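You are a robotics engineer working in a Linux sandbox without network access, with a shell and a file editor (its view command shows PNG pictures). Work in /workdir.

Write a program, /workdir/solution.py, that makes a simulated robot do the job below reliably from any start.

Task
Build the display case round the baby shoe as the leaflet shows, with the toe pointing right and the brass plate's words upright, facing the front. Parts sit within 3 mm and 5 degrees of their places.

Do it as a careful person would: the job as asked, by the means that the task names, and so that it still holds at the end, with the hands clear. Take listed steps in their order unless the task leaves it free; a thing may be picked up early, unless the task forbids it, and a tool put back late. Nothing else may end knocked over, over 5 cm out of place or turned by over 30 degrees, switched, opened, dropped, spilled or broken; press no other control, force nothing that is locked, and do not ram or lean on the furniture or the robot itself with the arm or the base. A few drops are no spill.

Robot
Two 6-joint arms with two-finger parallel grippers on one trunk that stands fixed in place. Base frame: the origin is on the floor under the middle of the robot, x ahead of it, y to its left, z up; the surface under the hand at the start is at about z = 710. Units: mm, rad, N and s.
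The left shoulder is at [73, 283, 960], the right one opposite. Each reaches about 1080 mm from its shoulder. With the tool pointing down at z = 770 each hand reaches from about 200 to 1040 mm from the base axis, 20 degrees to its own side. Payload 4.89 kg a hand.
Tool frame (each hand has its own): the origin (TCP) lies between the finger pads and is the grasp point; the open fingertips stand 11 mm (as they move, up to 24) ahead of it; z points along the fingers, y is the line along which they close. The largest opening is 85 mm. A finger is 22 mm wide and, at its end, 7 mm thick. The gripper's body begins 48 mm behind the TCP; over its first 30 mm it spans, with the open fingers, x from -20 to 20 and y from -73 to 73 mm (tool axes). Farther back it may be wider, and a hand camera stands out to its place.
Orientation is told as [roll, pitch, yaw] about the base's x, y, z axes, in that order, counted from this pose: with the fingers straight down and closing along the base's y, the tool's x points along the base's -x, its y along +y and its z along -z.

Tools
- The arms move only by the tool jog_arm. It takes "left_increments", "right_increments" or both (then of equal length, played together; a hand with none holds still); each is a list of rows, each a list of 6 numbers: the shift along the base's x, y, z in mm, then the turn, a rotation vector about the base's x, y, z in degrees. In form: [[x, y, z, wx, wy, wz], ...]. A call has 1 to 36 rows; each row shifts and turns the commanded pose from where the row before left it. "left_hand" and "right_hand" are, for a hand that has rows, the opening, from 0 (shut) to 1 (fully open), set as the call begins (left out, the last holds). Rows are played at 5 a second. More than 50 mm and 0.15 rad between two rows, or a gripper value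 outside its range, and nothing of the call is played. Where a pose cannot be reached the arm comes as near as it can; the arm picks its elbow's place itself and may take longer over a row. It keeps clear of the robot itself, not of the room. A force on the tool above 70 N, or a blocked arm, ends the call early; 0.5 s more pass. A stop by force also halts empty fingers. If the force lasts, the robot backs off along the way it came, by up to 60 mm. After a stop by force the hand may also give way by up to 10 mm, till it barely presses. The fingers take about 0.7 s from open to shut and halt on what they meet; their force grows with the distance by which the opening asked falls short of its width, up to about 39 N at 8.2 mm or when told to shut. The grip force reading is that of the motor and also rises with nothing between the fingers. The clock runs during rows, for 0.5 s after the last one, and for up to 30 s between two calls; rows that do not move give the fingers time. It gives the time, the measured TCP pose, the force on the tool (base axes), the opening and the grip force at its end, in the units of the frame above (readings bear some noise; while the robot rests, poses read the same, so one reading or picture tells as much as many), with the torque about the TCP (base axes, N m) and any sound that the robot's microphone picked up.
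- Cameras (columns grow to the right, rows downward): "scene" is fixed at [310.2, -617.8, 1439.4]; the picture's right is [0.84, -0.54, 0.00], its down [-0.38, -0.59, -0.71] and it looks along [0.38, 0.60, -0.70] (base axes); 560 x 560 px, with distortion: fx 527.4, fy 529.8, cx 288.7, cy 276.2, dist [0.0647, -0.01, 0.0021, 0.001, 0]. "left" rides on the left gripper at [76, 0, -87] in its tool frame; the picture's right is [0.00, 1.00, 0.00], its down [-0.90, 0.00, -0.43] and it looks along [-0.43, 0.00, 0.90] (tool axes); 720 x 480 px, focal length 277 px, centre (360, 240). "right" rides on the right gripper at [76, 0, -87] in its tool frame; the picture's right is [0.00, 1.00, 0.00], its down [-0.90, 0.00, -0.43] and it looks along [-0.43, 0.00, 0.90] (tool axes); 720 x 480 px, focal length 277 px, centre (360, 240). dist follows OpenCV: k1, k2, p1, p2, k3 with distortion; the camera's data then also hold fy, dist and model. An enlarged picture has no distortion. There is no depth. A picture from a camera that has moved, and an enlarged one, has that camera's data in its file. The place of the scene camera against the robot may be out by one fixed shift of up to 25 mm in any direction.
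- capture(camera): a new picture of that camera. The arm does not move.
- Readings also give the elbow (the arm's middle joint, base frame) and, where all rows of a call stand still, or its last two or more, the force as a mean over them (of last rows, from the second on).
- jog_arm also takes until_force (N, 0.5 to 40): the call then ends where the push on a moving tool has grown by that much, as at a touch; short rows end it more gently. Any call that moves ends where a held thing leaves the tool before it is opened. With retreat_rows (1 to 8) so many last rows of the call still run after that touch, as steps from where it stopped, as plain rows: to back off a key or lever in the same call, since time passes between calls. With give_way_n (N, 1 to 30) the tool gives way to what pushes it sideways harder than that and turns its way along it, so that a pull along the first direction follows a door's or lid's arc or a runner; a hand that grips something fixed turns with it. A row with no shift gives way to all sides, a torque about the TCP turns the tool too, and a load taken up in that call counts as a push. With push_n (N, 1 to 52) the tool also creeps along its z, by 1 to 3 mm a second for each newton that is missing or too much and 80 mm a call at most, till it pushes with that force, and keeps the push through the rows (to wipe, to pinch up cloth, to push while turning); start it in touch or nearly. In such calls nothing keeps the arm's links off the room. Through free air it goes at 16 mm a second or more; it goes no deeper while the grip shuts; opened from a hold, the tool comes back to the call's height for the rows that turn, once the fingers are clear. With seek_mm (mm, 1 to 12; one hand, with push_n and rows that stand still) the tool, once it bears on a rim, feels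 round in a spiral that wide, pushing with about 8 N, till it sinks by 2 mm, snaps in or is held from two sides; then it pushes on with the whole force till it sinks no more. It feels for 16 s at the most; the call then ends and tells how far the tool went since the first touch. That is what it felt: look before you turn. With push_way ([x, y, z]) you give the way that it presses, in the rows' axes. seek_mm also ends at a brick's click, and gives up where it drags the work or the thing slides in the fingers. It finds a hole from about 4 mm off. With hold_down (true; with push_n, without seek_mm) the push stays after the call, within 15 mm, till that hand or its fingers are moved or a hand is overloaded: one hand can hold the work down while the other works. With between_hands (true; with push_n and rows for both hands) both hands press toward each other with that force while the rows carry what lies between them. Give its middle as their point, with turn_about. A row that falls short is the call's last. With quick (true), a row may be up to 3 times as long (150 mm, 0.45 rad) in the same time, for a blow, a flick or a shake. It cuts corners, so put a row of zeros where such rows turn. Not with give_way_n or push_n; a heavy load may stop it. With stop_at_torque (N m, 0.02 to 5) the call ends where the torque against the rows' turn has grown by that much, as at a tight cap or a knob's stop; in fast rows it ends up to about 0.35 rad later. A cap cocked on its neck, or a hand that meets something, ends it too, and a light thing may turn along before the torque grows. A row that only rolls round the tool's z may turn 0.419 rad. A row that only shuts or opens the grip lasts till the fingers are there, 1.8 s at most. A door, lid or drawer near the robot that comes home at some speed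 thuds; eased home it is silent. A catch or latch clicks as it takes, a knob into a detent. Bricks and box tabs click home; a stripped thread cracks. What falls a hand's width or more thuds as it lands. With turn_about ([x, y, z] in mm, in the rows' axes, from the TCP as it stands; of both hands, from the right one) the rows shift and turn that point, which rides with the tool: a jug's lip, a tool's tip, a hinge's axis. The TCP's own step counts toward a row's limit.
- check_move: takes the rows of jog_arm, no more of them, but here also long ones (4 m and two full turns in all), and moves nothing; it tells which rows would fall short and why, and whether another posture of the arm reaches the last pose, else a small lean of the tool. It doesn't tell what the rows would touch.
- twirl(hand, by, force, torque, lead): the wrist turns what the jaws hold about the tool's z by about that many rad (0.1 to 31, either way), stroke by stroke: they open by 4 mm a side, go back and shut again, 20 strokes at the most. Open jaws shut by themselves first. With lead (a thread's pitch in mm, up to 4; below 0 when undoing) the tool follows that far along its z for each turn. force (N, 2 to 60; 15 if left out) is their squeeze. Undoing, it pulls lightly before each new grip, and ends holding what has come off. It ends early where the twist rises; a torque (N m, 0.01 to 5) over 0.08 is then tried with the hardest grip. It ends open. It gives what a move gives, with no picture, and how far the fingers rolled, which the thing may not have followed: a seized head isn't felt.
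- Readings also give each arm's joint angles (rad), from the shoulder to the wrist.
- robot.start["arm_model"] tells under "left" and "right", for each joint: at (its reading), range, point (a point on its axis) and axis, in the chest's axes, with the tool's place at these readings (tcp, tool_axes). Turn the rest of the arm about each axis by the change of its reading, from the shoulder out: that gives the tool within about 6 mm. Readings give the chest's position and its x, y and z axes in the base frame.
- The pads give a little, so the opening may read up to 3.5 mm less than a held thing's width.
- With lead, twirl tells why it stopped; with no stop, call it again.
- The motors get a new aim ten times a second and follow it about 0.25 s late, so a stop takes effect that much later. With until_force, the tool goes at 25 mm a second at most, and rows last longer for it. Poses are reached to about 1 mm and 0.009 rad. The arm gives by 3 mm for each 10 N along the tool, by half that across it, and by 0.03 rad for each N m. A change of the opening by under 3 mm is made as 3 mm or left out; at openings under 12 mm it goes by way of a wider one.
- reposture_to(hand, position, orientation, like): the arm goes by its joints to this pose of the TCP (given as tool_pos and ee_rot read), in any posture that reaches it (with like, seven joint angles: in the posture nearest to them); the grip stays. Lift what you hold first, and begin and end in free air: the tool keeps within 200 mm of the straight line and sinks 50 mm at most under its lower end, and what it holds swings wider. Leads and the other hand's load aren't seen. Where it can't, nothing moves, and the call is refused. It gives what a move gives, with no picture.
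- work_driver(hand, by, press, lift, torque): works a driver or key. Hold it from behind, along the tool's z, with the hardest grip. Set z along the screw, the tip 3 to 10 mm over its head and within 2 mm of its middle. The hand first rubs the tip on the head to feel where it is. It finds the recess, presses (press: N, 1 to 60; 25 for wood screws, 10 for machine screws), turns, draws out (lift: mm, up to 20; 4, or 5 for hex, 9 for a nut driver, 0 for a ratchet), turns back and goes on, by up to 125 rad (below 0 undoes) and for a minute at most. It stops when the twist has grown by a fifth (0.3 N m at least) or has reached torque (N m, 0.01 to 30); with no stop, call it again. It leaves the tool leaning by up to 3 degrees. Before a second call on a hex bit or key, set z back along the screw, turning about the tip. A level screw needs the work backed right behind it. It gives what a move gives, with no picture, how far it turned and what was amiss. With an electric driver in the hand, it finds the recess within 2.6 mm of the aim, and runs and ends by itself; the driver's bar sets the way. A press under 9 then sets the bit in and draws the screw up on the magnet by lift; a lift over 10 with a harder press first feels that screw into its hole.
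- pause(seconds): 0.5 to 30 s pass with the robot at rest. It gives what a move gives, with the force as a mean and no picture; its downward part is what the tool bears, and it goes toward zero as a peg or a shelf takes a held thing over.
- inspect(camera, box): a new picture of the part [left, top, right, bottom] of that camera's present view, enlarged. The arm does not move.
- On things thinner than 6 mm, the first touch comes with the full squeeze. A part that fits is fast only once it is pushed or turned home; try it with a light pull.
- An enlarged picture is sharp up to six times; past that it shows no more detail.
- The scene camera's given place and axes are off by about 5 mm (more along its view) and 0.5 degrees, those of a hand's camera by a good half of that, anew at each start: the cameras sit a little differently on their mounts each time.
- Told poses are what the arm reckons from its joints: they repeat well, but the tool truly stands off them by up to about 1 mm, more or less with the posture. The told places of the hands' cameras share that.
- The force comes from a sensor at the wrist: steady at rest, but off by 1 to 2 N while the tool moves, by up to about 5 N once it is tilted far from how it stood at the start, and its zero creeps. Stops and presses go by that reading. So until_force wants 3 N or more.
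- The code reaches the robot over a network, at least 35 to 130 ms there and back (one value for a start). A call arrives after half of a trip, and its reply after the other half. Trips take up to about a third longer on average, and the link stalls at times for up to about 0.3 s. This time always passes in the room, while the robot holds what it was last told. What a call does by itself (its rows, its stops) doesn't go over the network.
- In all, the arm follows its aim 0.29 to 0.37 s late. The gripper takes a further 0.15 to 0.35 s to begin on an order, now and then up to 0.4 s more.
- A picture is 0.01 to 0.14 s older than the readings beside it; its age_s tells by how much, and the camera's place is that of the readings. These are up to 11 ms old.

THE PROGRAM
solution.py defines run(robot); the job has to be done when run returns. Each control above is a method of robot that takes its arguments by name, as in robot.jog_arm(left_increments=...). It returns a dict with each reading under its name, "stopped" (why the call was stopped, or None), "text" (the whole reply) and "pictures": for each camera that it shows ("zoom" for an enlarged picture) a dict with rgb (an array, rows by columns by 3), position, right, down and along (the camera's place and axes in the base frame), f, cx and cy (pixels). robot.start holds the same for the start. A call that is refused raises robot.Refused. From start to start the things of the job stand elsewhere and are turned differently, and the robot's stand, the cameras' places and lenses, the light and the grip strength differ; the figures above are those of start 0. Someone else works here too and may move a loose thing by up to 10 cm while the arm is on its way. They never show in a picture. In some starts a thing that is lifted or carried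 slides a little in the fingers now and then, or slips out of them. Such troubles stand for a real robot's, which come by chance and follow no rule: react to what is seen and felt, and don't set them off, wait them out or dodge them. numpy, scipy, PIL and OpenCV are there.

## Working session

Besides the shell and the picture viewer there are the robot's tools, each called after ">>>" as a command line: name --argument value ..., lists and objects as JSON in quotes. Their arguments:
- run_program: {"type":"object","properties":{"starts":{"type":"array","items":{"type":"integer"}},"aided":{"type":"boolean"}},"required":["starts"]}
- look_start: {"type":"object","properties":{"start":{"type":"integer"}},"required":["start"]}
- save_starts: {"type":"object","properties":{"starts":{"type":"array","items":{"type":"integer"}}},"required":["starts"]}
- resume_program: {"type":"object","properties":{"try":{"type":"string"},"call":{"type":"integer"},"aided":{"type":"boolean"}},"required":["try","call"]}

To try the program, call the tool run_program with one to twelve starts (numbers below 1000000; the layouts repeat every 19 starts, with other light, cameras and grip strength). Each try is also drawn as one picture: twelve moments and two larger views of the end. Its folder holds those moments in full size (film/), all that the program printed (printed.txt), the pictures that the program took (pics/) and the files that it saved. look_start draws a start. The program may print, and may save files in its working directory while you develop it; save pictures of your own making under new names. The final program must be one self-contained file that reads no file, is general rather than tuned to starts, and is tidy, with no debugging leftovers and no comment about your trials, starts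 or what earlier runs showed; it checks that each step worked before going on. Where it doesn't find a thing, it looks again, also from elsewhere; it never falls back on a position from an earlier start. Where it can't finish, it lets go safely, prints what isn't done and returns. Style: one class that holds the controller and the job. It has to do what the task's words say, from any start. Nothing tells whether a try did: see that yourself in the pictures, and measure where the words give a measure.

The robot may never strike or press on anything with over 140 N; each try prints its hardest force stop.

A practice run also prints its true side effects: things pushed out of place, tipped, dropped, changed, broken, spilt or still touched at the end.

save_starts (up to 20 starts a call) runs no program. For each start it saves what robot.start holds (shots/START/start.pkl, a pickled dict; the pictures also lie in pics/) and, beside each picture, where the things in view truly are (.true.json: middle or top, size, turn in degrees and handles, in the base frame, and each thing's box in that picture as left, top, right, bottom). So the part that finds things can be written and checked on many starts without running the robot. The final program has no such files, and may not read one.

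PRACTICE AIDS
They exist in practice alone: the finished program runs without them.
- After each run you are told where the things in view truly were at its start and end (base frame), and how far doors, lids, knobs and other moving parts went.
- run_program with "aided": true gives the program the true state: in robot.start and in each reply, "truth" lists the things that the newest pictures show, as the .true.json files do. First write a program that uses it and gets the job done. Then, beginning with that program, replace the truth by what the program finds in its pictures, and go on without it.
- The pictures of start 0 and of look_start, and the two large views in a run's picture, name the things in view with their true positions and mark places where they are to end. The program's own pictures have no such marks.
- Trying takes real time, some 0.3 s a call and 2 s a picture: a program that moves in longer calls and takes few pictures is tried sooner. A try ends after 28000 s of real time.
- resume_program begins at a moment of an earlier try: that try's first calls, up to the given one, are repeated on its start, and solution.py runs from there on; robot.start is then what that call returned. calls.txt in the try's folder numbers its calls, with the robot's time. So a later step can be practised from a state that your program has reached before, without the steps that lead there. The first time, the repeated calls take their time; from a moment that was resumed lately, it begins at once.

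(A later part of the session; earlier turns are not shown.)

>>> run_program --starts '[212,213,214,215,216,217,218,219,220,221,222,223]' --aided true

```text
start 212: the program ran to its end; ended at 1311 s after 690 calls; force stops 0; side effects: none; picture: runs/029_start212/film.png
truly, at the start (base frame, mm): stone plinth middle [828.0, -59.0, 727.0], turned -92.0 degrees; felt pad middle [703.0, 191.0, 727.0], turned -92.0 degrees; baby shoe middle [701.0, -241.0, 743.0], turned -161.0 degrees; corner post middle [778.0, 313.0, 768.0], turned -92.0 degrees; corner post middle [776.0, 254.0, 768.0], turned -92.0 degrees; corner post middle [773.0, 194.0, 768.0], turned -92.0 degrees; corner post middle [771.0, 134.0, 768.0], turned -92.0 degrees; back panel middle [940.0, 237.0, 767.0], turned -92.0 degrees; long pane middle [890.0, 239.0, 767.0], turned -92.0 degrees; short pane middle [842.0, 281.0, 767.0], turned -92.0 degrees; short pane middle [837.0, 161.0, 767.0], turned -92.0 degrees; case lid middle [855.0, -336.0, 741.0], turned -94.0 degrees; brass plate middle [656.0, -393.0, 734.0], turned -94.0 degrees; case lid board middle [775.0, -331.0, 722.0], turned -94.0 degrees; pane board middle [815.0, 222.0, 722.0], turned -92.0 degrees; right desk drawer middle [737.0, -225.0, 615.0], slid to 0.0 (shut 0.0, open 260.0)
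truly, at the end (base frame, mm): stone plinth middle [787.0, -58.0, 727.0], turned -93.0 degrees; felt pad middle [795.0, -59.0, 743.0], turned -93.0 degrees; baby shoe middle [794.0, -58.0, 777.0], turned -92.0 degrees; corner post middle [749.0, 32.0, 784.0], turned -92.0 degrees; corner post middle [741.0, -144.0, 784.0], turned -93.0 degrees; corner post middle [849.0, 27.0, 784.0], turned -93.0 degrees; corner post middle [840.0, -149.0, 784.0], turned -93.0 degrees; back panel middle [844.0, -61.0, 783.0], turned -93.0 degrees; long pane middle [744.0, -56.0, 783.0], turned -92.0 degrees; short pane middle [799.0, 29.0, 783.0], turned -3.0 degrees; short pane middle [791.0, -147.0, 783.0], turned -2.0 degrees; case lid middle [795.0, -58.0, 846.0], turned -93.0 degrees; brass plate middle [717.0, -55.0, 750.0], turned -93.0 degrees
truly, parts that move: right desk drawer slides from 0 (shut) to 260 (open) mm: 0 at the start, 0 to 0 on the way, 0 at the end; left desk drawer slides from 0 (shut) to 260 (open) mm: 0 at the start, 0 to 0 on the way, 0 at the end

start 213: the program ran to its end; ended at 1616 s after 818 calls; force stops 0; side effects: none; picture: runs/029_start213/film.png
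truly, at the start (base frame, mm): stone plinth middle [756.0, -40.0, 727.0], turned -88.0 degrees; felt pad middle [601.0, 213.0, 727.0], turned -88.0 degrees; baby shoe middle [635.0, -277.0, 743.0], turned -2.0 degrees; corner post middle [668.0, 340.0, 768.0], turned -88.0 degrees; corner post middle [669.0, 280.0, 768.0], turned -88.0 degrees; corner post middle [671.0, 220.0, 768.0], turned -88.0 degrees; corner post middle [673.0, 160.0, 768.0], turned -88.0 degrees; back panel middle [835.0, 275.0, 767.0], turned -88.0 degrees; long pane middle [785.0, 273.0, 767.0], turned -88.0 degrees; short pane middle [734.0, 312.0, 767.0], turned -88.0 degrees; short pane middle [737.0, 192.0, 767.0], turned -88.0 degrees; case lid middle [789.0, -294.0, 741.0], turned -83.0 degrees; brass plate middle [604.0, -388.0, 734.0], turned -83.0 degrees; case lid board middle [710.0, -304.0, 722.0], turned -83.0 degrees; pane board middle [710.0, 251.0, 722.0], turned -88.0 degrees; black tin lid middle [779.0, 455.0, 727.0], turned -61.0 degrees
truly, at the end (base frame, mm): stone plinth middle [756.0, -40.0, 727.0], turned -88.0 degrees; felt pad middle [763.0, -40.0, 743.0], turned -88.0 degrees; baby shoe middle [765.0, -41.0, 777.0], turned -88.0 degrees; corner post middle [711.0, 47.0, 784.0], turned -88.0 degrees; corner post middle [716.0, -130.0, 784.0], turned -86.0 degrees; corner post middle [811.0, 49.0, 784.0], turned -88.0 degrees; corner post middle [817.0, -126.0, 784.0], turned -88.0 degrees; back panel middle [814.0, -39.0, 783.0], turned -88.0 degrees; long pane middle [713.0, -42.0, 783.0], turned -88.0 degrees; short pane middle [761.0, 48.0, 783.0], turned 1.0 degrees; short pane middle [767.0, -128.0, 783.0], turned 2.0 degrees; case lid middle [764.0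, -40.0, 845.0], turned -88.0 degrees; brass plate middle [686.0, -42.0, 750.0], turned -88.0 degrees
truly, parts that move: right desk drawer slides from 0 (shut) to 260 (open) mm: 0 at the start, 0 to 0 on the way, 0 at the end; left desk drawer slides from 0 (shut) to 260 (open) mm: 0 at the start, 0 to 0 on the way, 0 at the end

start 214: the program ran to its end; ended at 1497 s after 754 calls; force stops 0; side effects: none; picture: runs/029_start214/film.png
truly, at the start (base frame, mm): stone plinth middle [817.0, -20.0, 727.0], turned -85.0 degrees; felt pad middle [668.0, 240.0, 727.0], turned -92.0 degrees; baby shoe middle [705.0, -254.0, 743.0], turned -66.0 degrees; corner post middle [742.0, 363.0, 768.0], turned -92.0 degrees; corner post middle [740.0, 303.0, 768.0], turned -92.0 degrees; corner post middle [738.0, 243.0, 768.0], turned -92.0 degrees; corner post middle [736.0, 183.0, 768.0], turned -92.0 degrees; back panel middle [905.0, 287.0, 767.0], turned -92.0 degrees; long pane middle [855.0, 289.0, 767.0], turned -92.0 degrees; short pane middle [806.0, 331.0, 767.0], turned -92.0 degrees; short pane middle [802.0, 211.0, 767.0], turned -92.0 degrees; case lid middle [834.0, -291.0, 741.0], turned -90.0 degrees; brass plate middle [639.0, -361.0, 734.0], turned -90.0 degrees; case lid board middle [754.0, -291.0, 722.0], turned -90.0 degrees; right desk drawer middle [706.0, -176.0, 615.0], slid to 0.0 (shut 0.0, open 260.0)
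truly, at the end (base frame, mm): stone plinth middle [807.0, -21.0, 727.0], turned -85.0 degrees; felt pad middle [815.0, -21.0, 743.0], turned -85.0 degrees; baby shoe middle [815.0, -20.0, 777.0], turned -85.0 degrees; corner post middle [757.0, 63.0, 784.0], turned -85.0 degrees; corner post middle [772.0, -113.0, 784.0], turned -85.0 degrees; corner post middle [857.0, 72.0, 784.0], turned -85.0 degrees; corner post middle [872.0, -104.0, 784.0], turned -86.0 degrees; back panel middle [865.0, -16.0, 783.0], turned -85.0 degrees; long pane middle [765.0, -24.0, 783.0], turned -85.0 degrees; short pane middle [806.0, 67.0, 783.0], turned 5.0 degrees; short pane middle [822.0, -108.0, 783.0], turned 5.0 degrees; case lid middle [815.0, -20.0, 846.0], turned -85.0 degrees; brass plate middle [737.0, -28.0, 750.0], turned -85.0 degrees
truly, parts that move: right desk drawer slides from 0 (shut) to 260 (open) mm: 0 at the start, 0 to 0 on the way, 0 at the end; left desk drawer slides from 0 (shut) to 260 (open) mm: 0 at the start, 0 to 0 on the way, 0 at the end

start 215: the program ran to its end; ended at 1618 s after 774 calls; force stops 0; side effects: none; picture: runs/029_start215/film.png
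truly, at the start (base frame, mm): stone plinth middle [735.0, -106.0, 727.0], turned -89.0 degrees; felt pad middle [597.0, 138.0, 727.0], turned -89.0 degrees; baby shoe middle [653.0, -327.0, 743.0], turned -50.0 degrees; corner post middle [665.0, 264.0, 768.0], turned -89.0 degrees; corner post middle [666.0, 204.0, 768.0], turned -89.0 degrees; corner post middle [667.0, 144.0, 768.0], turned -89.0 degrees; corner post middle [668.0, 84.0, 768.0], turned -89.0 degrees; back panel middle [831.0, 196.0, 767.0], turned -89.0 degrees; long pane middle [781.0, 195.0, 767.0], turned -89.0 degrees; short pane middle [731.0, 234.0, 767.0], turned -89.0 degrees; short pane middle [732.0, 114.0, 767.0], turned -89.0 degrees; case lid middle [789.0, -392.0, 741.0], turned -89.0 degrees; brass plate middle [596.0, -465.0, 734.0], turned -89.0 degrees; pane board middle [707.0, 174.0, 722.0], turned -89.0 degrees; black tin lid middle [792.0, 362.0, 727.0], turned -92.0 degrees; black polish tin middle [792.0, 362.0, 719.0], turned -92.0 degrees
truly, at the end (base frame, mm): stone plinth middle [735.0, -106.0, 727.0], turned -89.0 degrees; felt pad middle [743.0, -105.0, 743.0], turned -89.0 degrees; baby shoe middle [743.0, -106.0, 777.0], turned -90.0 degrees; corner post middle [692.0, -18.0, 784.0], turned 1.0 degrees; corner post middle [694.0, -194.0, 784.0], turned -90.0 degrees; corner post middle [792.0, -17.0, 784.0], turned -89.0 degrees; corner post middle [794.0, -193.0, 784.0], turned 1.0 degrees; back panel middle [793.0, -106.0, 783.0], turned -89.0 degrees; long pane middle [693.0, -106.0, 783.0], turned -89.0 degrees; short pane middle [742.0, -17.0, 783.0], turned 1.0 degrees; short pane middle [745.0, -194.0, 783.0], turned 1.0 degrees; case lid middle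 [743.0, -105.0, 845.0], turned -90.0 degrees; brass plate middle [665.0, -107.0, 750.0], turned -89.0 degrees; bar of soap middle [751.0, 511.0, 734.0], turned -82.0 degrees; case lid board middle [709.0, -393.0, 722.0], turned -89.0 degrees; soap dish middle [751.0, 511.0, 722.0], turned -82.0 degrees
truly, parts that move: right desk drawer slides from 0 (shut) to 260 (open) mm: 0 at the start, 0 to 0 on the way, 0 at the end; left desk drawer slides from 0 (shut) to 260 (open) mm: 0 at the start, 0 to 0 on the way, 0 at the end

start 216: the program ran to its end; ended at 1277 s after 667 calls; force stops 0; side effects: none; picture: runs/029_start216/film.png
truly, at the start (base frame, mm): stone plinth middle [826.0, 116.0, 727.0], turned -91.0 degrees; felt pad middle [639.0, 359.0, 727.0], turned -84.0 degrees; baby shoe middle [735.0, -113.0, 743.0], turned 121.0 degrees; corner post middle [696.0, 491.0, 768.0], turned -84.0 degrees; corner post middle [702.0, 431.0, 768.0], turned -84.0 degrees; corner post middle [708.0, 371.0, 768.0], turned -84.0 degrees; corner post middle [714.0, 312.0, 768.0], turned -84.0 degrees; back panel middle [867.0, 437.0, 767.0], turned -84.0 degrees; long pane middle [817.0, 432.0, 767.0], turned -84.0 degrees; short pane middle [764.0, 467.0, 767.0], turned -84.0 degrees; short pane middle [776.0, 348.0, 767.0], turned -84.0 degrees; case lid middle [879.0, -144.0, 741.0], turned -84.0 degrees; brass plate middle [692.0, -233.0, 734.0], turned -84.0 degrees; pane board middle [745.0, 405.0, 722.0], turned -84.0 degrees; case lid board middle [800.0, -152.0, 722.0], turned -84.0 degrees; left desk drawer middle [682.0, 449.0, 615.0], slid to 0.0 (shut 0.0, open 260.0)
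truly, at the end (base frame, mm): stone plinth middle [754.0, 119.0, 727.0], turned -91.0 degrees; felt pad middle [762.0, 118.0, 743.0], turned -91.0 degrees; baby shoe middle [763.0, 118.0, 777.0], turned -91.0 degrees; corner post middle [714.0, 208.0, 784.0], turned -91.0 degrees; corner post middle [711.0, 31.0, 784.0], turned -91.0 degrees; corner post middle [814.0, 206.0, 784.0], turned -91.0 degrees; corner post middle [811.0, 30.0, 784.0], turned -91.0 degrees; back panel middle [812.0, 117.0, 783.0], turned -91.0 degrees; long pane middle [712.0, 119.0, 783.0], turned -91.0 degrees; short pane middle [764.0, 207.0, 783.0], turned -1.0 degrees; short pane middle [760.0, 30.0, 783.0], turned -1.0 degrees; case lid middle [762.0, 119.0, 845.0], turned -91.0 degrees; brass plate middle [685.0, 120.0, 750.0], turned -91.0 degrees
truly, parts that move: left desk drawer slides from 0 (shut) to 260 (open) mm: 0 at the start, 0 to 0 on the way, 0 at the end; right desk drawer slides from 0 (shut) to 260 (open) mm: 0 at the start, 0 to 0 on the way, 0 at the end

start 217: the program ran to its end; ended at 2029 s after 973 calls; force stops 0; side effects: none; picture: runs/029_start217/film.png
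truly, at the start (base frame, mm): stone plinth middle [820.0, -233.0, 727.0], turned -108.0 degrees; felt pad middle [690.0, 46.0, 727.0], turned -97.0 degrees; baby shoe middle [663.0, -397.0, 743.0], turned 166.0 degrees; corner post middle [774.0, 162.0, 768.0], turned -97.0 degrees; corner post middle [767.0, 102.0, 768.0], turned -97.0 degrees; corner post middle [760.0, 43.0, 768.0], turned -97.0 degrees; corner post middle [753.0, -17.0, 768.0], turned -97.0 degrees; back panel middle [930.0, 73.0, 767.0], turned -97.0 degrees; long pane middle [880.0, 79.0, 767.0], turned -97.0 degrees; short pane middle [835.0, 124.0, 767.0], turned -97.0 degrees; short pane middle [821.0, 5.0, 767.0], turned -97.0 degrees; case lid middle [817.0, -498.0, 741.0], turned -97.0 degrees; brass plate middle [615.0, -545.0, 734.0], turned -97.0 degrees; case lid board middle [738.0, -488.0, 722.0], turned -97.0 degrees
truly, at the end (base frame, mm): stone plinth middle [686.0, -191.0, 727.0], turned -107.0 degrees; felt pad middle [693.0, -194.0, 743.0], turned -107.0 degrees; baby shoe middle [695.0, -193.0, 777.0], turned -108.0 degrees; corner post middle [673.0, -94.0, 784.0], turned -108.0 degrees; corner post middle [620.0, -262.0, 784.0], turned -108.0 degrees; corner post middle [768.0, -124.0, 784.0], turned -108.0 degrees; corner post middle [715.0, -292.0, 784.0], turned -108.0 degrees; back panel middle [742.0, -208.0, 783.0], turned 73.0 degrees; long pane middle [647.0, -178.0, 783.0], turned -107.0 degrees; short pane middle [667.0, -277.0, 783.0], turned -17.0 degrees; short pane middle [721.0, -109.0, 783.0], turned -18.0 degrees; case lid middle [694.0, -193.0, 846.0], turned -108.0 degrees; brass plate middle [620.0, -169.0, 750.0], turned -107.0 degrees;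 case lid board middle [738.0, -489.0, 722.0], turned -97.0 degrees
truly, parts that move: right desk drawer slides from 0 (shut) to 260 (open) mm: 0 at the start, 0 to 0 on the way, 0 at the end; left desk drawer slides from 0 (shut) to 260 (open) mm: 0 at the start, 0 to 0 on the way, 0 at the end

start 218: the program ran to its end; ended at 1078 s after 540 calls; force stops 0; side effects: none; picture: runs/029_start218/film.png
truly, at the start (base frame, mm): stone plinth middle [874.0, 16.0, 727.0], turned -86.0 degrees; felt pad middle [714.0, 280.0, 727.0], turned -88.0 degrees; baby shoe middle [748.0, -194.0, 743.0], turned 39.0 degrees; corner post middle [781.0, 407.0, 768.0], turned -88.0 degrees; corner post middle [782.0, 347.0, 768.0], turned -88.0 degrees; corner post middle [784.0, 287.0, 768.0], turned -88.0 degrees; corner post middle [786.0, 227.0, 768.0], turned -88.0 degrees; back panel middle [948.0, 342.0, 767.0], turned -88.0 degrees; long pane middle [898.0, 340.0, 767.0], turned -88.0 degrees; short pane middle [847.0, 379.0, 767.0], turned -88.0 degrees; short pane middle [850.0, 259.0, 767.0], turned -88.0 degrees; case lid middle [915.0, -248.0, 741.0], turned -85.0 degrees; brass plate middle [727.0, -335.0, 734.0], turned -85.0 degrees; pane board middle [823.0, 318.0, 722.0], turned -88.0 degrees; black tin lid middle [895.0, 515.0, 727.0], turned -87.0 degrees; case lid board middle [836.0, -255.0, 722.0], turned -85.0 degrees
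truly, at the end (base frame, mm): stone plinth middle [822.0, 13.0, 727.0], turned -86.0 degrees; felt pad middle [830.0, 13.0, 743.0], turned -86.0 degrees; baby shoe middle [746.0, -195.0, 743.0], turned 37.0 degrees; corner post middle [781.0, 407.0, 768.0], turned -88.0 degrees; corner post middle [782.0, 347.0, 768.0], turned -88.0 degrees; corner post middle [784.0, 287.0, 768.0], turned -88.0 degrees; corner post middle [786.0, 227.0, 768.0], turned -88.0 degrees; back panel middle [948.0, 342.0, 767.0], turned -88.0 degrees; long pane middle [898.0, 340.0, 767.0], turned -88.0 degrees; short pane middle [847.0, 379.0, 767.0], turned -88.0 degrees; short pane middle [850.0, 259.0, 767.0], turned -88.0 degrees; case lid middle [915.0, -248.0, 741.0], turned -85.0 degrees; brass plate middle [749.0, -276.0, 719.0], turned -79.0 degrees
truly, parts that move: right desk drawer slides from 0 (shut) to 260 (open) mm: 0 at the start, 0 to 0 on the way, 0 at the end; left desk drawer slides from 0 (shut) to 260 (open) mm: 0 at the start, 0 to 0 on the way, 0 at the end
Not fitted: brass plate, baby shoe, back right post, back left post, front right post, front left post, long pane, back panel, right pane, left pane, lid. Last trouble: the baby shoe has something in the fingers' way.

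start 219: the program ran to its end; ended at 1904 s after 944 calls; force stops 0; side effects: none; picture: runs/029_start219/film.png
truly, at the start (base frame, mm): stone plinth middle [777.0, -108.0, 727.0], turned -95.0 degrees; felt pad middle [639.0, 168.0, 727.0], turned -96.0 degrees; baby shoe middle [622.0, -269.0, 743.0], turned -89.0 degrees; corner post middle [721.0, 286.0, 768.0], turned -96.0 degrees; corner post middle [715.0, 226.0, 768.0], turned -96.0 degrees; corner post middle [709.0, 166.0, 768.0], turned -96.0 degrees; corner post middle [703.0, 107.0, 768.0], turned -96.0 degrees; back panel middle [878.0, 199.0, 767.0], turned -96.0 degrees; long pane middle [828.0, 204.0, 767.0], turned -96.0 degrees; short pane middle [783.0, 249.0, 767.0], turned -96.0 degrees; short pane middle [770.0, 130.0, 767.0], turned -96.0 degrees; case lid middle [774.0, -373.0, 741.0], turned -96.0 degrees; brass plate middle [573.0, -423.0, 734.0], turned -96.0 degrees; case lid board middle [695.0, -365.0, 722.0], turned -96.0 degrees; pane board middle [752.0, 192.0, 722.0], turned -96.0 degrees; left desk drawer middle [698.0, 248.0, 615.0], slid to 0.0 (shut 0.0, open 260.0)
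truly, at the end (base frame, mm): stone plinth middle [757.0, -107.0, 727.0], turned -95.0 degrees; felt pad middle [766.0, -109.0, 743.0], turned -95.0 degrees; baby shoe middle [766.0, -107.0, 777.0], turned -95.0 degrees; corner post middle [723.0, -16.0, 784.0], turned -95.0 degrees; corner post middle [708.0, -191.0, 784.0], turned -93.0 degrees; corner post middle [822.0, -25.0, 784.0], turned -95.0 degrees; corner post middle [807.0, -200.0, 784.0], turned -96.0 degrees; back panel middle [815.0, -112.0, 783.0], turned -95.0 degrees; long pane middle [715.0, -104.0, 783.0], turned -95.0 degrees; short pane middle [772.0, -21.0, 783.0], turned -5.0 degrees; short pane middle [758.0, -195.0, 783.0], turned -5.0 degrees; case lid middle [765.0, -108.0, 845.0], turned -95.0 degrees; brass plate middle [687.0, -102.0, 750.0], turned -95.0 degrees; case lid board middle [695.0, -365.0, 722.0], turned -96.0 degrees
truly, parts that move: left desk drawer slides from 0 (shut) to 260 (open) mm: 0 at the start, 0 to 0 on the way, 0 at the end; right desk drawer slides from 0 (shut) to 260 (open) mm: 0 at the start, 0 to 0 on the way, 0 at the end

start 220: the program ran to its end; ended at 2700 s after 1317 calls; force stops 0; side effects: none; picture: runs/029_start220/film.png
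truly, at the start (base frame, mm): stone plinth middle [783.0, 3.0, 727.0], turned -93.0 degrees; felt pad middle [662.0, 255.0, 727.0], turned -93.0 degrees; baby shoe middle [680.0, -196.0, 743.0], turned -65.0 degrees; corner post middle [738.0, 376.0, 768.0], turned -93.0 degrees; corner post middle [735.0, 316.0, 768.0], turned -93.0 degrees; corner post middle [732.0, 257.0, 768.0], turned -93.0 degrees; corner post middle [729.0, 197.0, 768.0], turned -93.0 degrees; back panel middle [899.0, 298.0, 767.0], turned -93.0 degrees; long pane middle [849.0, 300.0, 767.0], turned -93.0 degrees; short pane middle [801.0, 343.0, 767.0], turned -93.0 degrees; short pane middle [795.0, 223.0, 767.0], turned -93.0 degrees; case lid middle [810.0, -268.0, 741.0], turned -88.0 degrees; brass plate middle [617.0, -344.0, 734.0], turned -88.0 degrees; case lid board middle [730.0, -271.0, 722.0], turned -88.0 degrees; right desk drawer middle [691.0, -162.0, 615.0], slid to 0.0 (shut 0.0, open 260.0); pane board middle [773.0, 284.0, 722.0], turned -93.0 degrees
truly, at the end (base frame, mm): stone plinth middle [783.0, 3.0, 727.0], turned -93.0 degrees; felt pad middle [792.0, 3.0, 743.0], turned -93.0 degrees; baby shoe middle [791.0, 3.0, 777.0], turned -93.0 degrees; corner post middle [746.0, 94.0, 784.0], turned -93.0 degrees; corner post middle [736.0, -82.0, 784.0], turned -93.0 degrees; corner post middle [846.0, 88.0, 784.0], turned -93.0 degrees; corner post middle [837.0, -88.0, 784.0], turned -93.0 degrees; back panel middle [841.0, 0.0, 783.0], turned -93.0 degrees; long pane middle [741.0, 6.0, 783.0], turned -93.0 degrees; short pane middle [797.0, 91.0, 783.0], turned -3.0 degrees; short pane middle [786.0, -85.0, 783.0], turned 177.0 degrees; case lid middle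 [792.0, 2.0, 846.0], turned -93.0 degrees; brass plate middle [714.0, 8.0, 750.0], turned -93.0 degrees
truly, parts that move: right desk drawer slides from 0 (shut) to 260 (open) mm: 0 at the start, 0 to 0 on the way, 0 at the end; left desk drawer slides from 0 (shut) to 260 (open) mm: 0 at the start, 0 to 0 on the way, 0 at the end

start 221: the program ran to its end; ended at 328 s after 226 calls; force stops 0; side effects: none; picture: runs/029_start221/film.png
truly, at the start (base frame, mm): stone plinth middle [891.0, -45.0, 727.0], turned -94.0 degrees; felt pad middle [775.0, 209.0, 727.0], turned -94.0 degrees; baby shoe middle [775.0, -228.0, 743.0], turned -21.0 degrees; corner post middle [853.0, 329.0, 768.0], turned -94.0 degrees; corner post middle [849.0, 269.0, 768.0], turned -94.0 degrees; corner post middle [845.0, 209.0, 768.0], turned -94.0 degrees; corner post middle [840.0, 149.0, 768.0], turned -94.0 degrees; back panel middle [1013.0, 247.0, 767.0], turned -94.0 degrees; long pane middle [963.0, 251.0, 767.0], turned -94.0 degrees; short pane middle [916.0, 294.0, 767.0], turned -94.0 degrees; short pane middle [907.0, 174.0, 767.0], turned -94.0 degrees; case lid middle [917.0, -309.0, 741.0], turned -92.0 degrees; brass plate middle [720.0, -374.0, 734.0], turned -92.0 degrees; case lid board middle [837.0, -307.0, 722.0], turned -92.0 degrees; pane board middle [887.0, 236.0, 722.0], turned -94.0 degrees
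truly, at the end (base frame, mm): stone plinth middle [967.0, -28.0, 727.0], turned -96.0 degrees; felt pad middle [775.0, 209.0, 727.0], turned -94.0 degrees; baby shoe middle [775.0, -228.0, 743.0], turned -21.0 degrees; corner post middle [853.0, 329.0, 768.0], turned -94.0 degrees; corner post middle [849.0, 269.0, 768.0], turned -94.0 degrees; corner post middle [845.0, 209.0, 768.0], turned -94.0 degrees; corner post middle [840.0, 149.0, 768.0], turned -94.0 degrees; back panel middle [1013.0, 247.0, 767.0], turned -94.0 degrees; long pane middle [963.0, 251.0, 767.0], turned -94.0 degrees; short pane middle [916.0, 294.0, 767.0], turned -94.0 degrees; short pane middle [907.0, 174.0, 767.0], turned -94.0 degrees; case lid middle [917.0, -309.0, 741.0], turned -92.0 degrees; brass plate middle [720.0, -374.0, 734.0], turned -92.0 degrees
truly, parts that move: right desk drawer slides from 0 (shut) to 260 (open) mm: 0 at the start, 0 to 0 on the way, 0 at the end
Not fitted: felt pad, brass plate, baby shoe, back right post, back left post, front right post, front left post, long pane, back panel, right pane, left pane, lid. Last trouble: the plinth has something in the fingers' way.

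start 222: the program ran to its end; ended at 1725 s after 861 calls; force stops 0; side effects: none; picture: runs/029_start222/film.png
truly, at the start (base frame, mm): stone plinth middle [832.0, -152.0, 727.0], turned -92.0 degrees; felt pad middle [706.0, 98.0, 727.0], turned -92.0 degrees; baby shoe middle [718.0, -377.0, 743.0], turned 115.0 degrees; corner post middle [781.0, 220.0, 768.0], turned -92.0 degrees; corner post middle [779.0, 160.0, 768.0], turned -92.0 degrees; corner post middle [777.0, 100.0, 768.0], turned -92.0 degrees; corner post middle [774.0, 40.0, 768.0], turned -92.0 degrees; back panel middle [943.0, 144.0, 767.0], turned -92.0 degrees; long pane middle [893.0, 146.0, 767.0], turned -92.0 degrees; short pane middle [845.0, 188.0, 767.0], turned -92.0 degrees; short pane middle [840.0, 68.0, 767.0], turned -92.0 degrees; case lid middle [859.0, -422.0, 741.0], turned -90.0 degrees; brass plate middle [664.0, -492.0, 734.0], turned -90.0 degrees; case lid board middle [779.0, -422.0, 722.0], turned -90.0 degrees; pane board middle [818.0, 129.0, 722.0], turned -92.0 degrees; black tin lid middle [888.0, 324.0, 727.0], turned -117.0 degrees
truly, at the end (base frame, mm): stone plinth middle [711.0, -148.0, 727.0], turned -92.0 degrees; felt pad middle [719.0, -148.0, 743.0], turned -92.0 degrees; baby shoe middle [720.0, -148.0, 777.0], turned -92.0 degrees; corner post middle [673.0, -58.0, 784.0], turned -92.0 degrees; corner post middle [665.0, -234.0, 784.0], turned -92.0 degrees; corner post middle [773.0, -62.0, 784.0], turned -92.0 degrees; corner post middle [765.0, -238.0, 784.0], turned -94.0 degrees; back panel middle [769.0, -149.0, 783.0], turned -92.0 degrees; long pane middle [669.0, -145.0, 783.0], turned -93.0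 degrees; short pane middle [723.0, -60.0, 783.0], turned -2.0 degrees; short pane middle [715.0, -235.0, 783.0], turned -2.0 degrees; case lid middle [720.0, -148.0, 845.0], turned -92.0 degrees; brass plate middle [642.0, -144.0, 750.0], turned -92.0 degrees
truly, parts that move: right desk drawer slides from 0 (shut) to 260 (open) mm: 0 at the start, 0 to 0 on the way, 0 at the end; left desk drawer slides from 0 (shut) to 260 (open) mm: 0 at the start, 0 to 0 on the way, 0 at the end

start 223: the program ran to its end; ended at 1366 s after 742 calls; force stops 0; side effects: none; picture: runs/029_start223/film.png
truly, at the start (base frame, mm): stone plinth middle [785.0, 45.0, 727.0], turned -96.0 degrees; felt pad middle [610.0, 301.0, 727.0], turned -88.0 degrees; baby shoe middle [676.0, -177.0, 743.0], turned 117.0 degrees; corner post middle [675.0, 429.0, 768.0], turned -88.0 degrees; corner post middle [677.0, 369.0, 768.0], turned -88.0 degrees; corner post middle [679.0, 309.0, 768.0], turned -88.0 degrees; corner post middle [681.0, 249.0, 768.0], turned -88.0 degrees; back panel middle [843.0, 364.0, 767.0], turned -88.0 degrees; long pane middle [793.0, 363.0, 767.0], turned -88.0 degrees; short pane middle [741.0, 401.0, 767.0], turned -88.0 degrees; short pane middle [745.0, 281.0, 767.0], turned -88.0 degrees; case lid middle [818.0, -217.0, 741.0], turned -88.0 degrees; brass plate middle [625.0, -293.0, 734.0], turned -88.0 degrees; pane board middle [718.0, 340.0, 722.0], turned -88.0 degrees; black tin lid middle [778.0, 524.0, 727.0], turned -96.0 degrees; case lid board middle [738.0, -220.0, 722.0], turned -88.0 degrees
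truly, at the end (base frame, mm): stone plinth middle [785.0, 45.0, 727.0], turned -96.0 degrees; felt pad middle [793.0, 44.0, 743.0], turned -97.0 degrees; baby shoe middle [795.0, 43.0, 777.0], turned -96.0 degrees; corner post middle [753.0, 136.0, 784.0], turned -96.0 degrees; corner post middle [733.0, -39.0, 784.0], turned -96.0 degrees; corner post middle [853.0, 125.0, 784.0], turned -96.0 degrees; corner post middle [833.0, -49.0, 784.0], turned -96.0 degrees; back panel middle [842.0, 38.0, 783.0], turned -96.0 degrees; long pane middle [743.0, 48.0, 783.0], turned -97.0 degrees; short pane middle [803.0, 131.0, 783.0], turned -6.0 degrees; short pane middle [784.0, -44.0, 783.0], turned -6.0 degrees; case lid middle [793.0, 42.0, 846.0], turned -96.0 degrees; brass plate middle [715.0, 52.0, 750.0], turned -97.0 degrees; black tin lid middle [778.0, 524.0, 727.0], turned -96.0 degrees
truly, parts that move: right desk drawer slides from 0 (shut) to 260 (open) mm: 0 at the start, 0 to 0 on the way, 0 at the end; left desk drawer slides from 0 (shut) to 260 (open) mm: 0 at the start, 0 to 0 on the way, 0 at the end
```

```bash
cd /workdir; ls; ls src dev runs | head -150; wc -l src/*.py
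```

```text
__pycache__
dev
pics
runs
shots
solution.py
src
start0
dev:
X_left0.pkl
_e.py
_rs.py
_x.py
a.png
b.png
c.png
collect.py
collect2.py
core.py
d.png
d10.py
d11.py
d12.py
d2.py
d3.py
d4.py
d5.py
d6.py
d7.py
d8.py
d9.py
d_plinth.py
drops.py
ed.py
final.py
fits
inject.py
kin.py
leaf4.png
lib.py
log.py
m_left_0.png
m_left_1.png
m_right_0.png
m_right_1.png
m_scene_0.png
m_scene_1.png
mk.sh
mont.py
ov.py
rs.sh
rv.py
s_rest.py
s_x.py
shoe1.py
shoe2.py
sm.py
sr.py
src_025
src_old
t_cal.py
t_crop.py
t_hunt.py
t_plan.py
t_posts.py
t_rescue.py
t_search.py
t_shoe.py
t_true.py
tr.py
util.py

runs:
002_start0
003_start0
005_start0
006_start0
007_start0
008_start1
008_start3
008_start6
008_start8
009_start12
009_start3
009_start6
009_start8
010_start0
011_start4
012_start0
013_start0
014_start0
015_start0
016_start0
017_start11
017_start2
017_start4
017_start7
018_start1
018_start10
018_start11
018_start13
018_start14
018_start2
018_start3
018_start4
018_start5
018_start6
018_start7
018_start9
019_start11
020_start11
021_start112
021_start113
021_start114
021_start115
021_start116
021_start117
021_start118
021_start119
021_start122
021_start126
021_start127
021_start130
022_start112
022_start114
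022_start115
022_start118
022_start119
022_start122
022_start126
022_start127
022_start130
022_start131
023_start112
024_start131
024_start133
024_start134
024_start135
024_start136
024_start137
024_start138
024_start139
024_start140
024_start141
024_start142
024_start143
025_start200
025_start201
025_start202
025_start203
025_start204
025_start205
025_start206
025_start207
025_start208
025_start209
025_start210
025_start211
   28 src/00_head.py
  142 src/10_geometry.py
  180 src/20_shapes.py
  166 src/25_kit.py
  201 src/30_vision.py
  109 src/35_locate.py
  176 src/40_base.py
  203 src/50_find.py
   97 src/55_plan.py
  430 src/60_build.py
 1732 total
```

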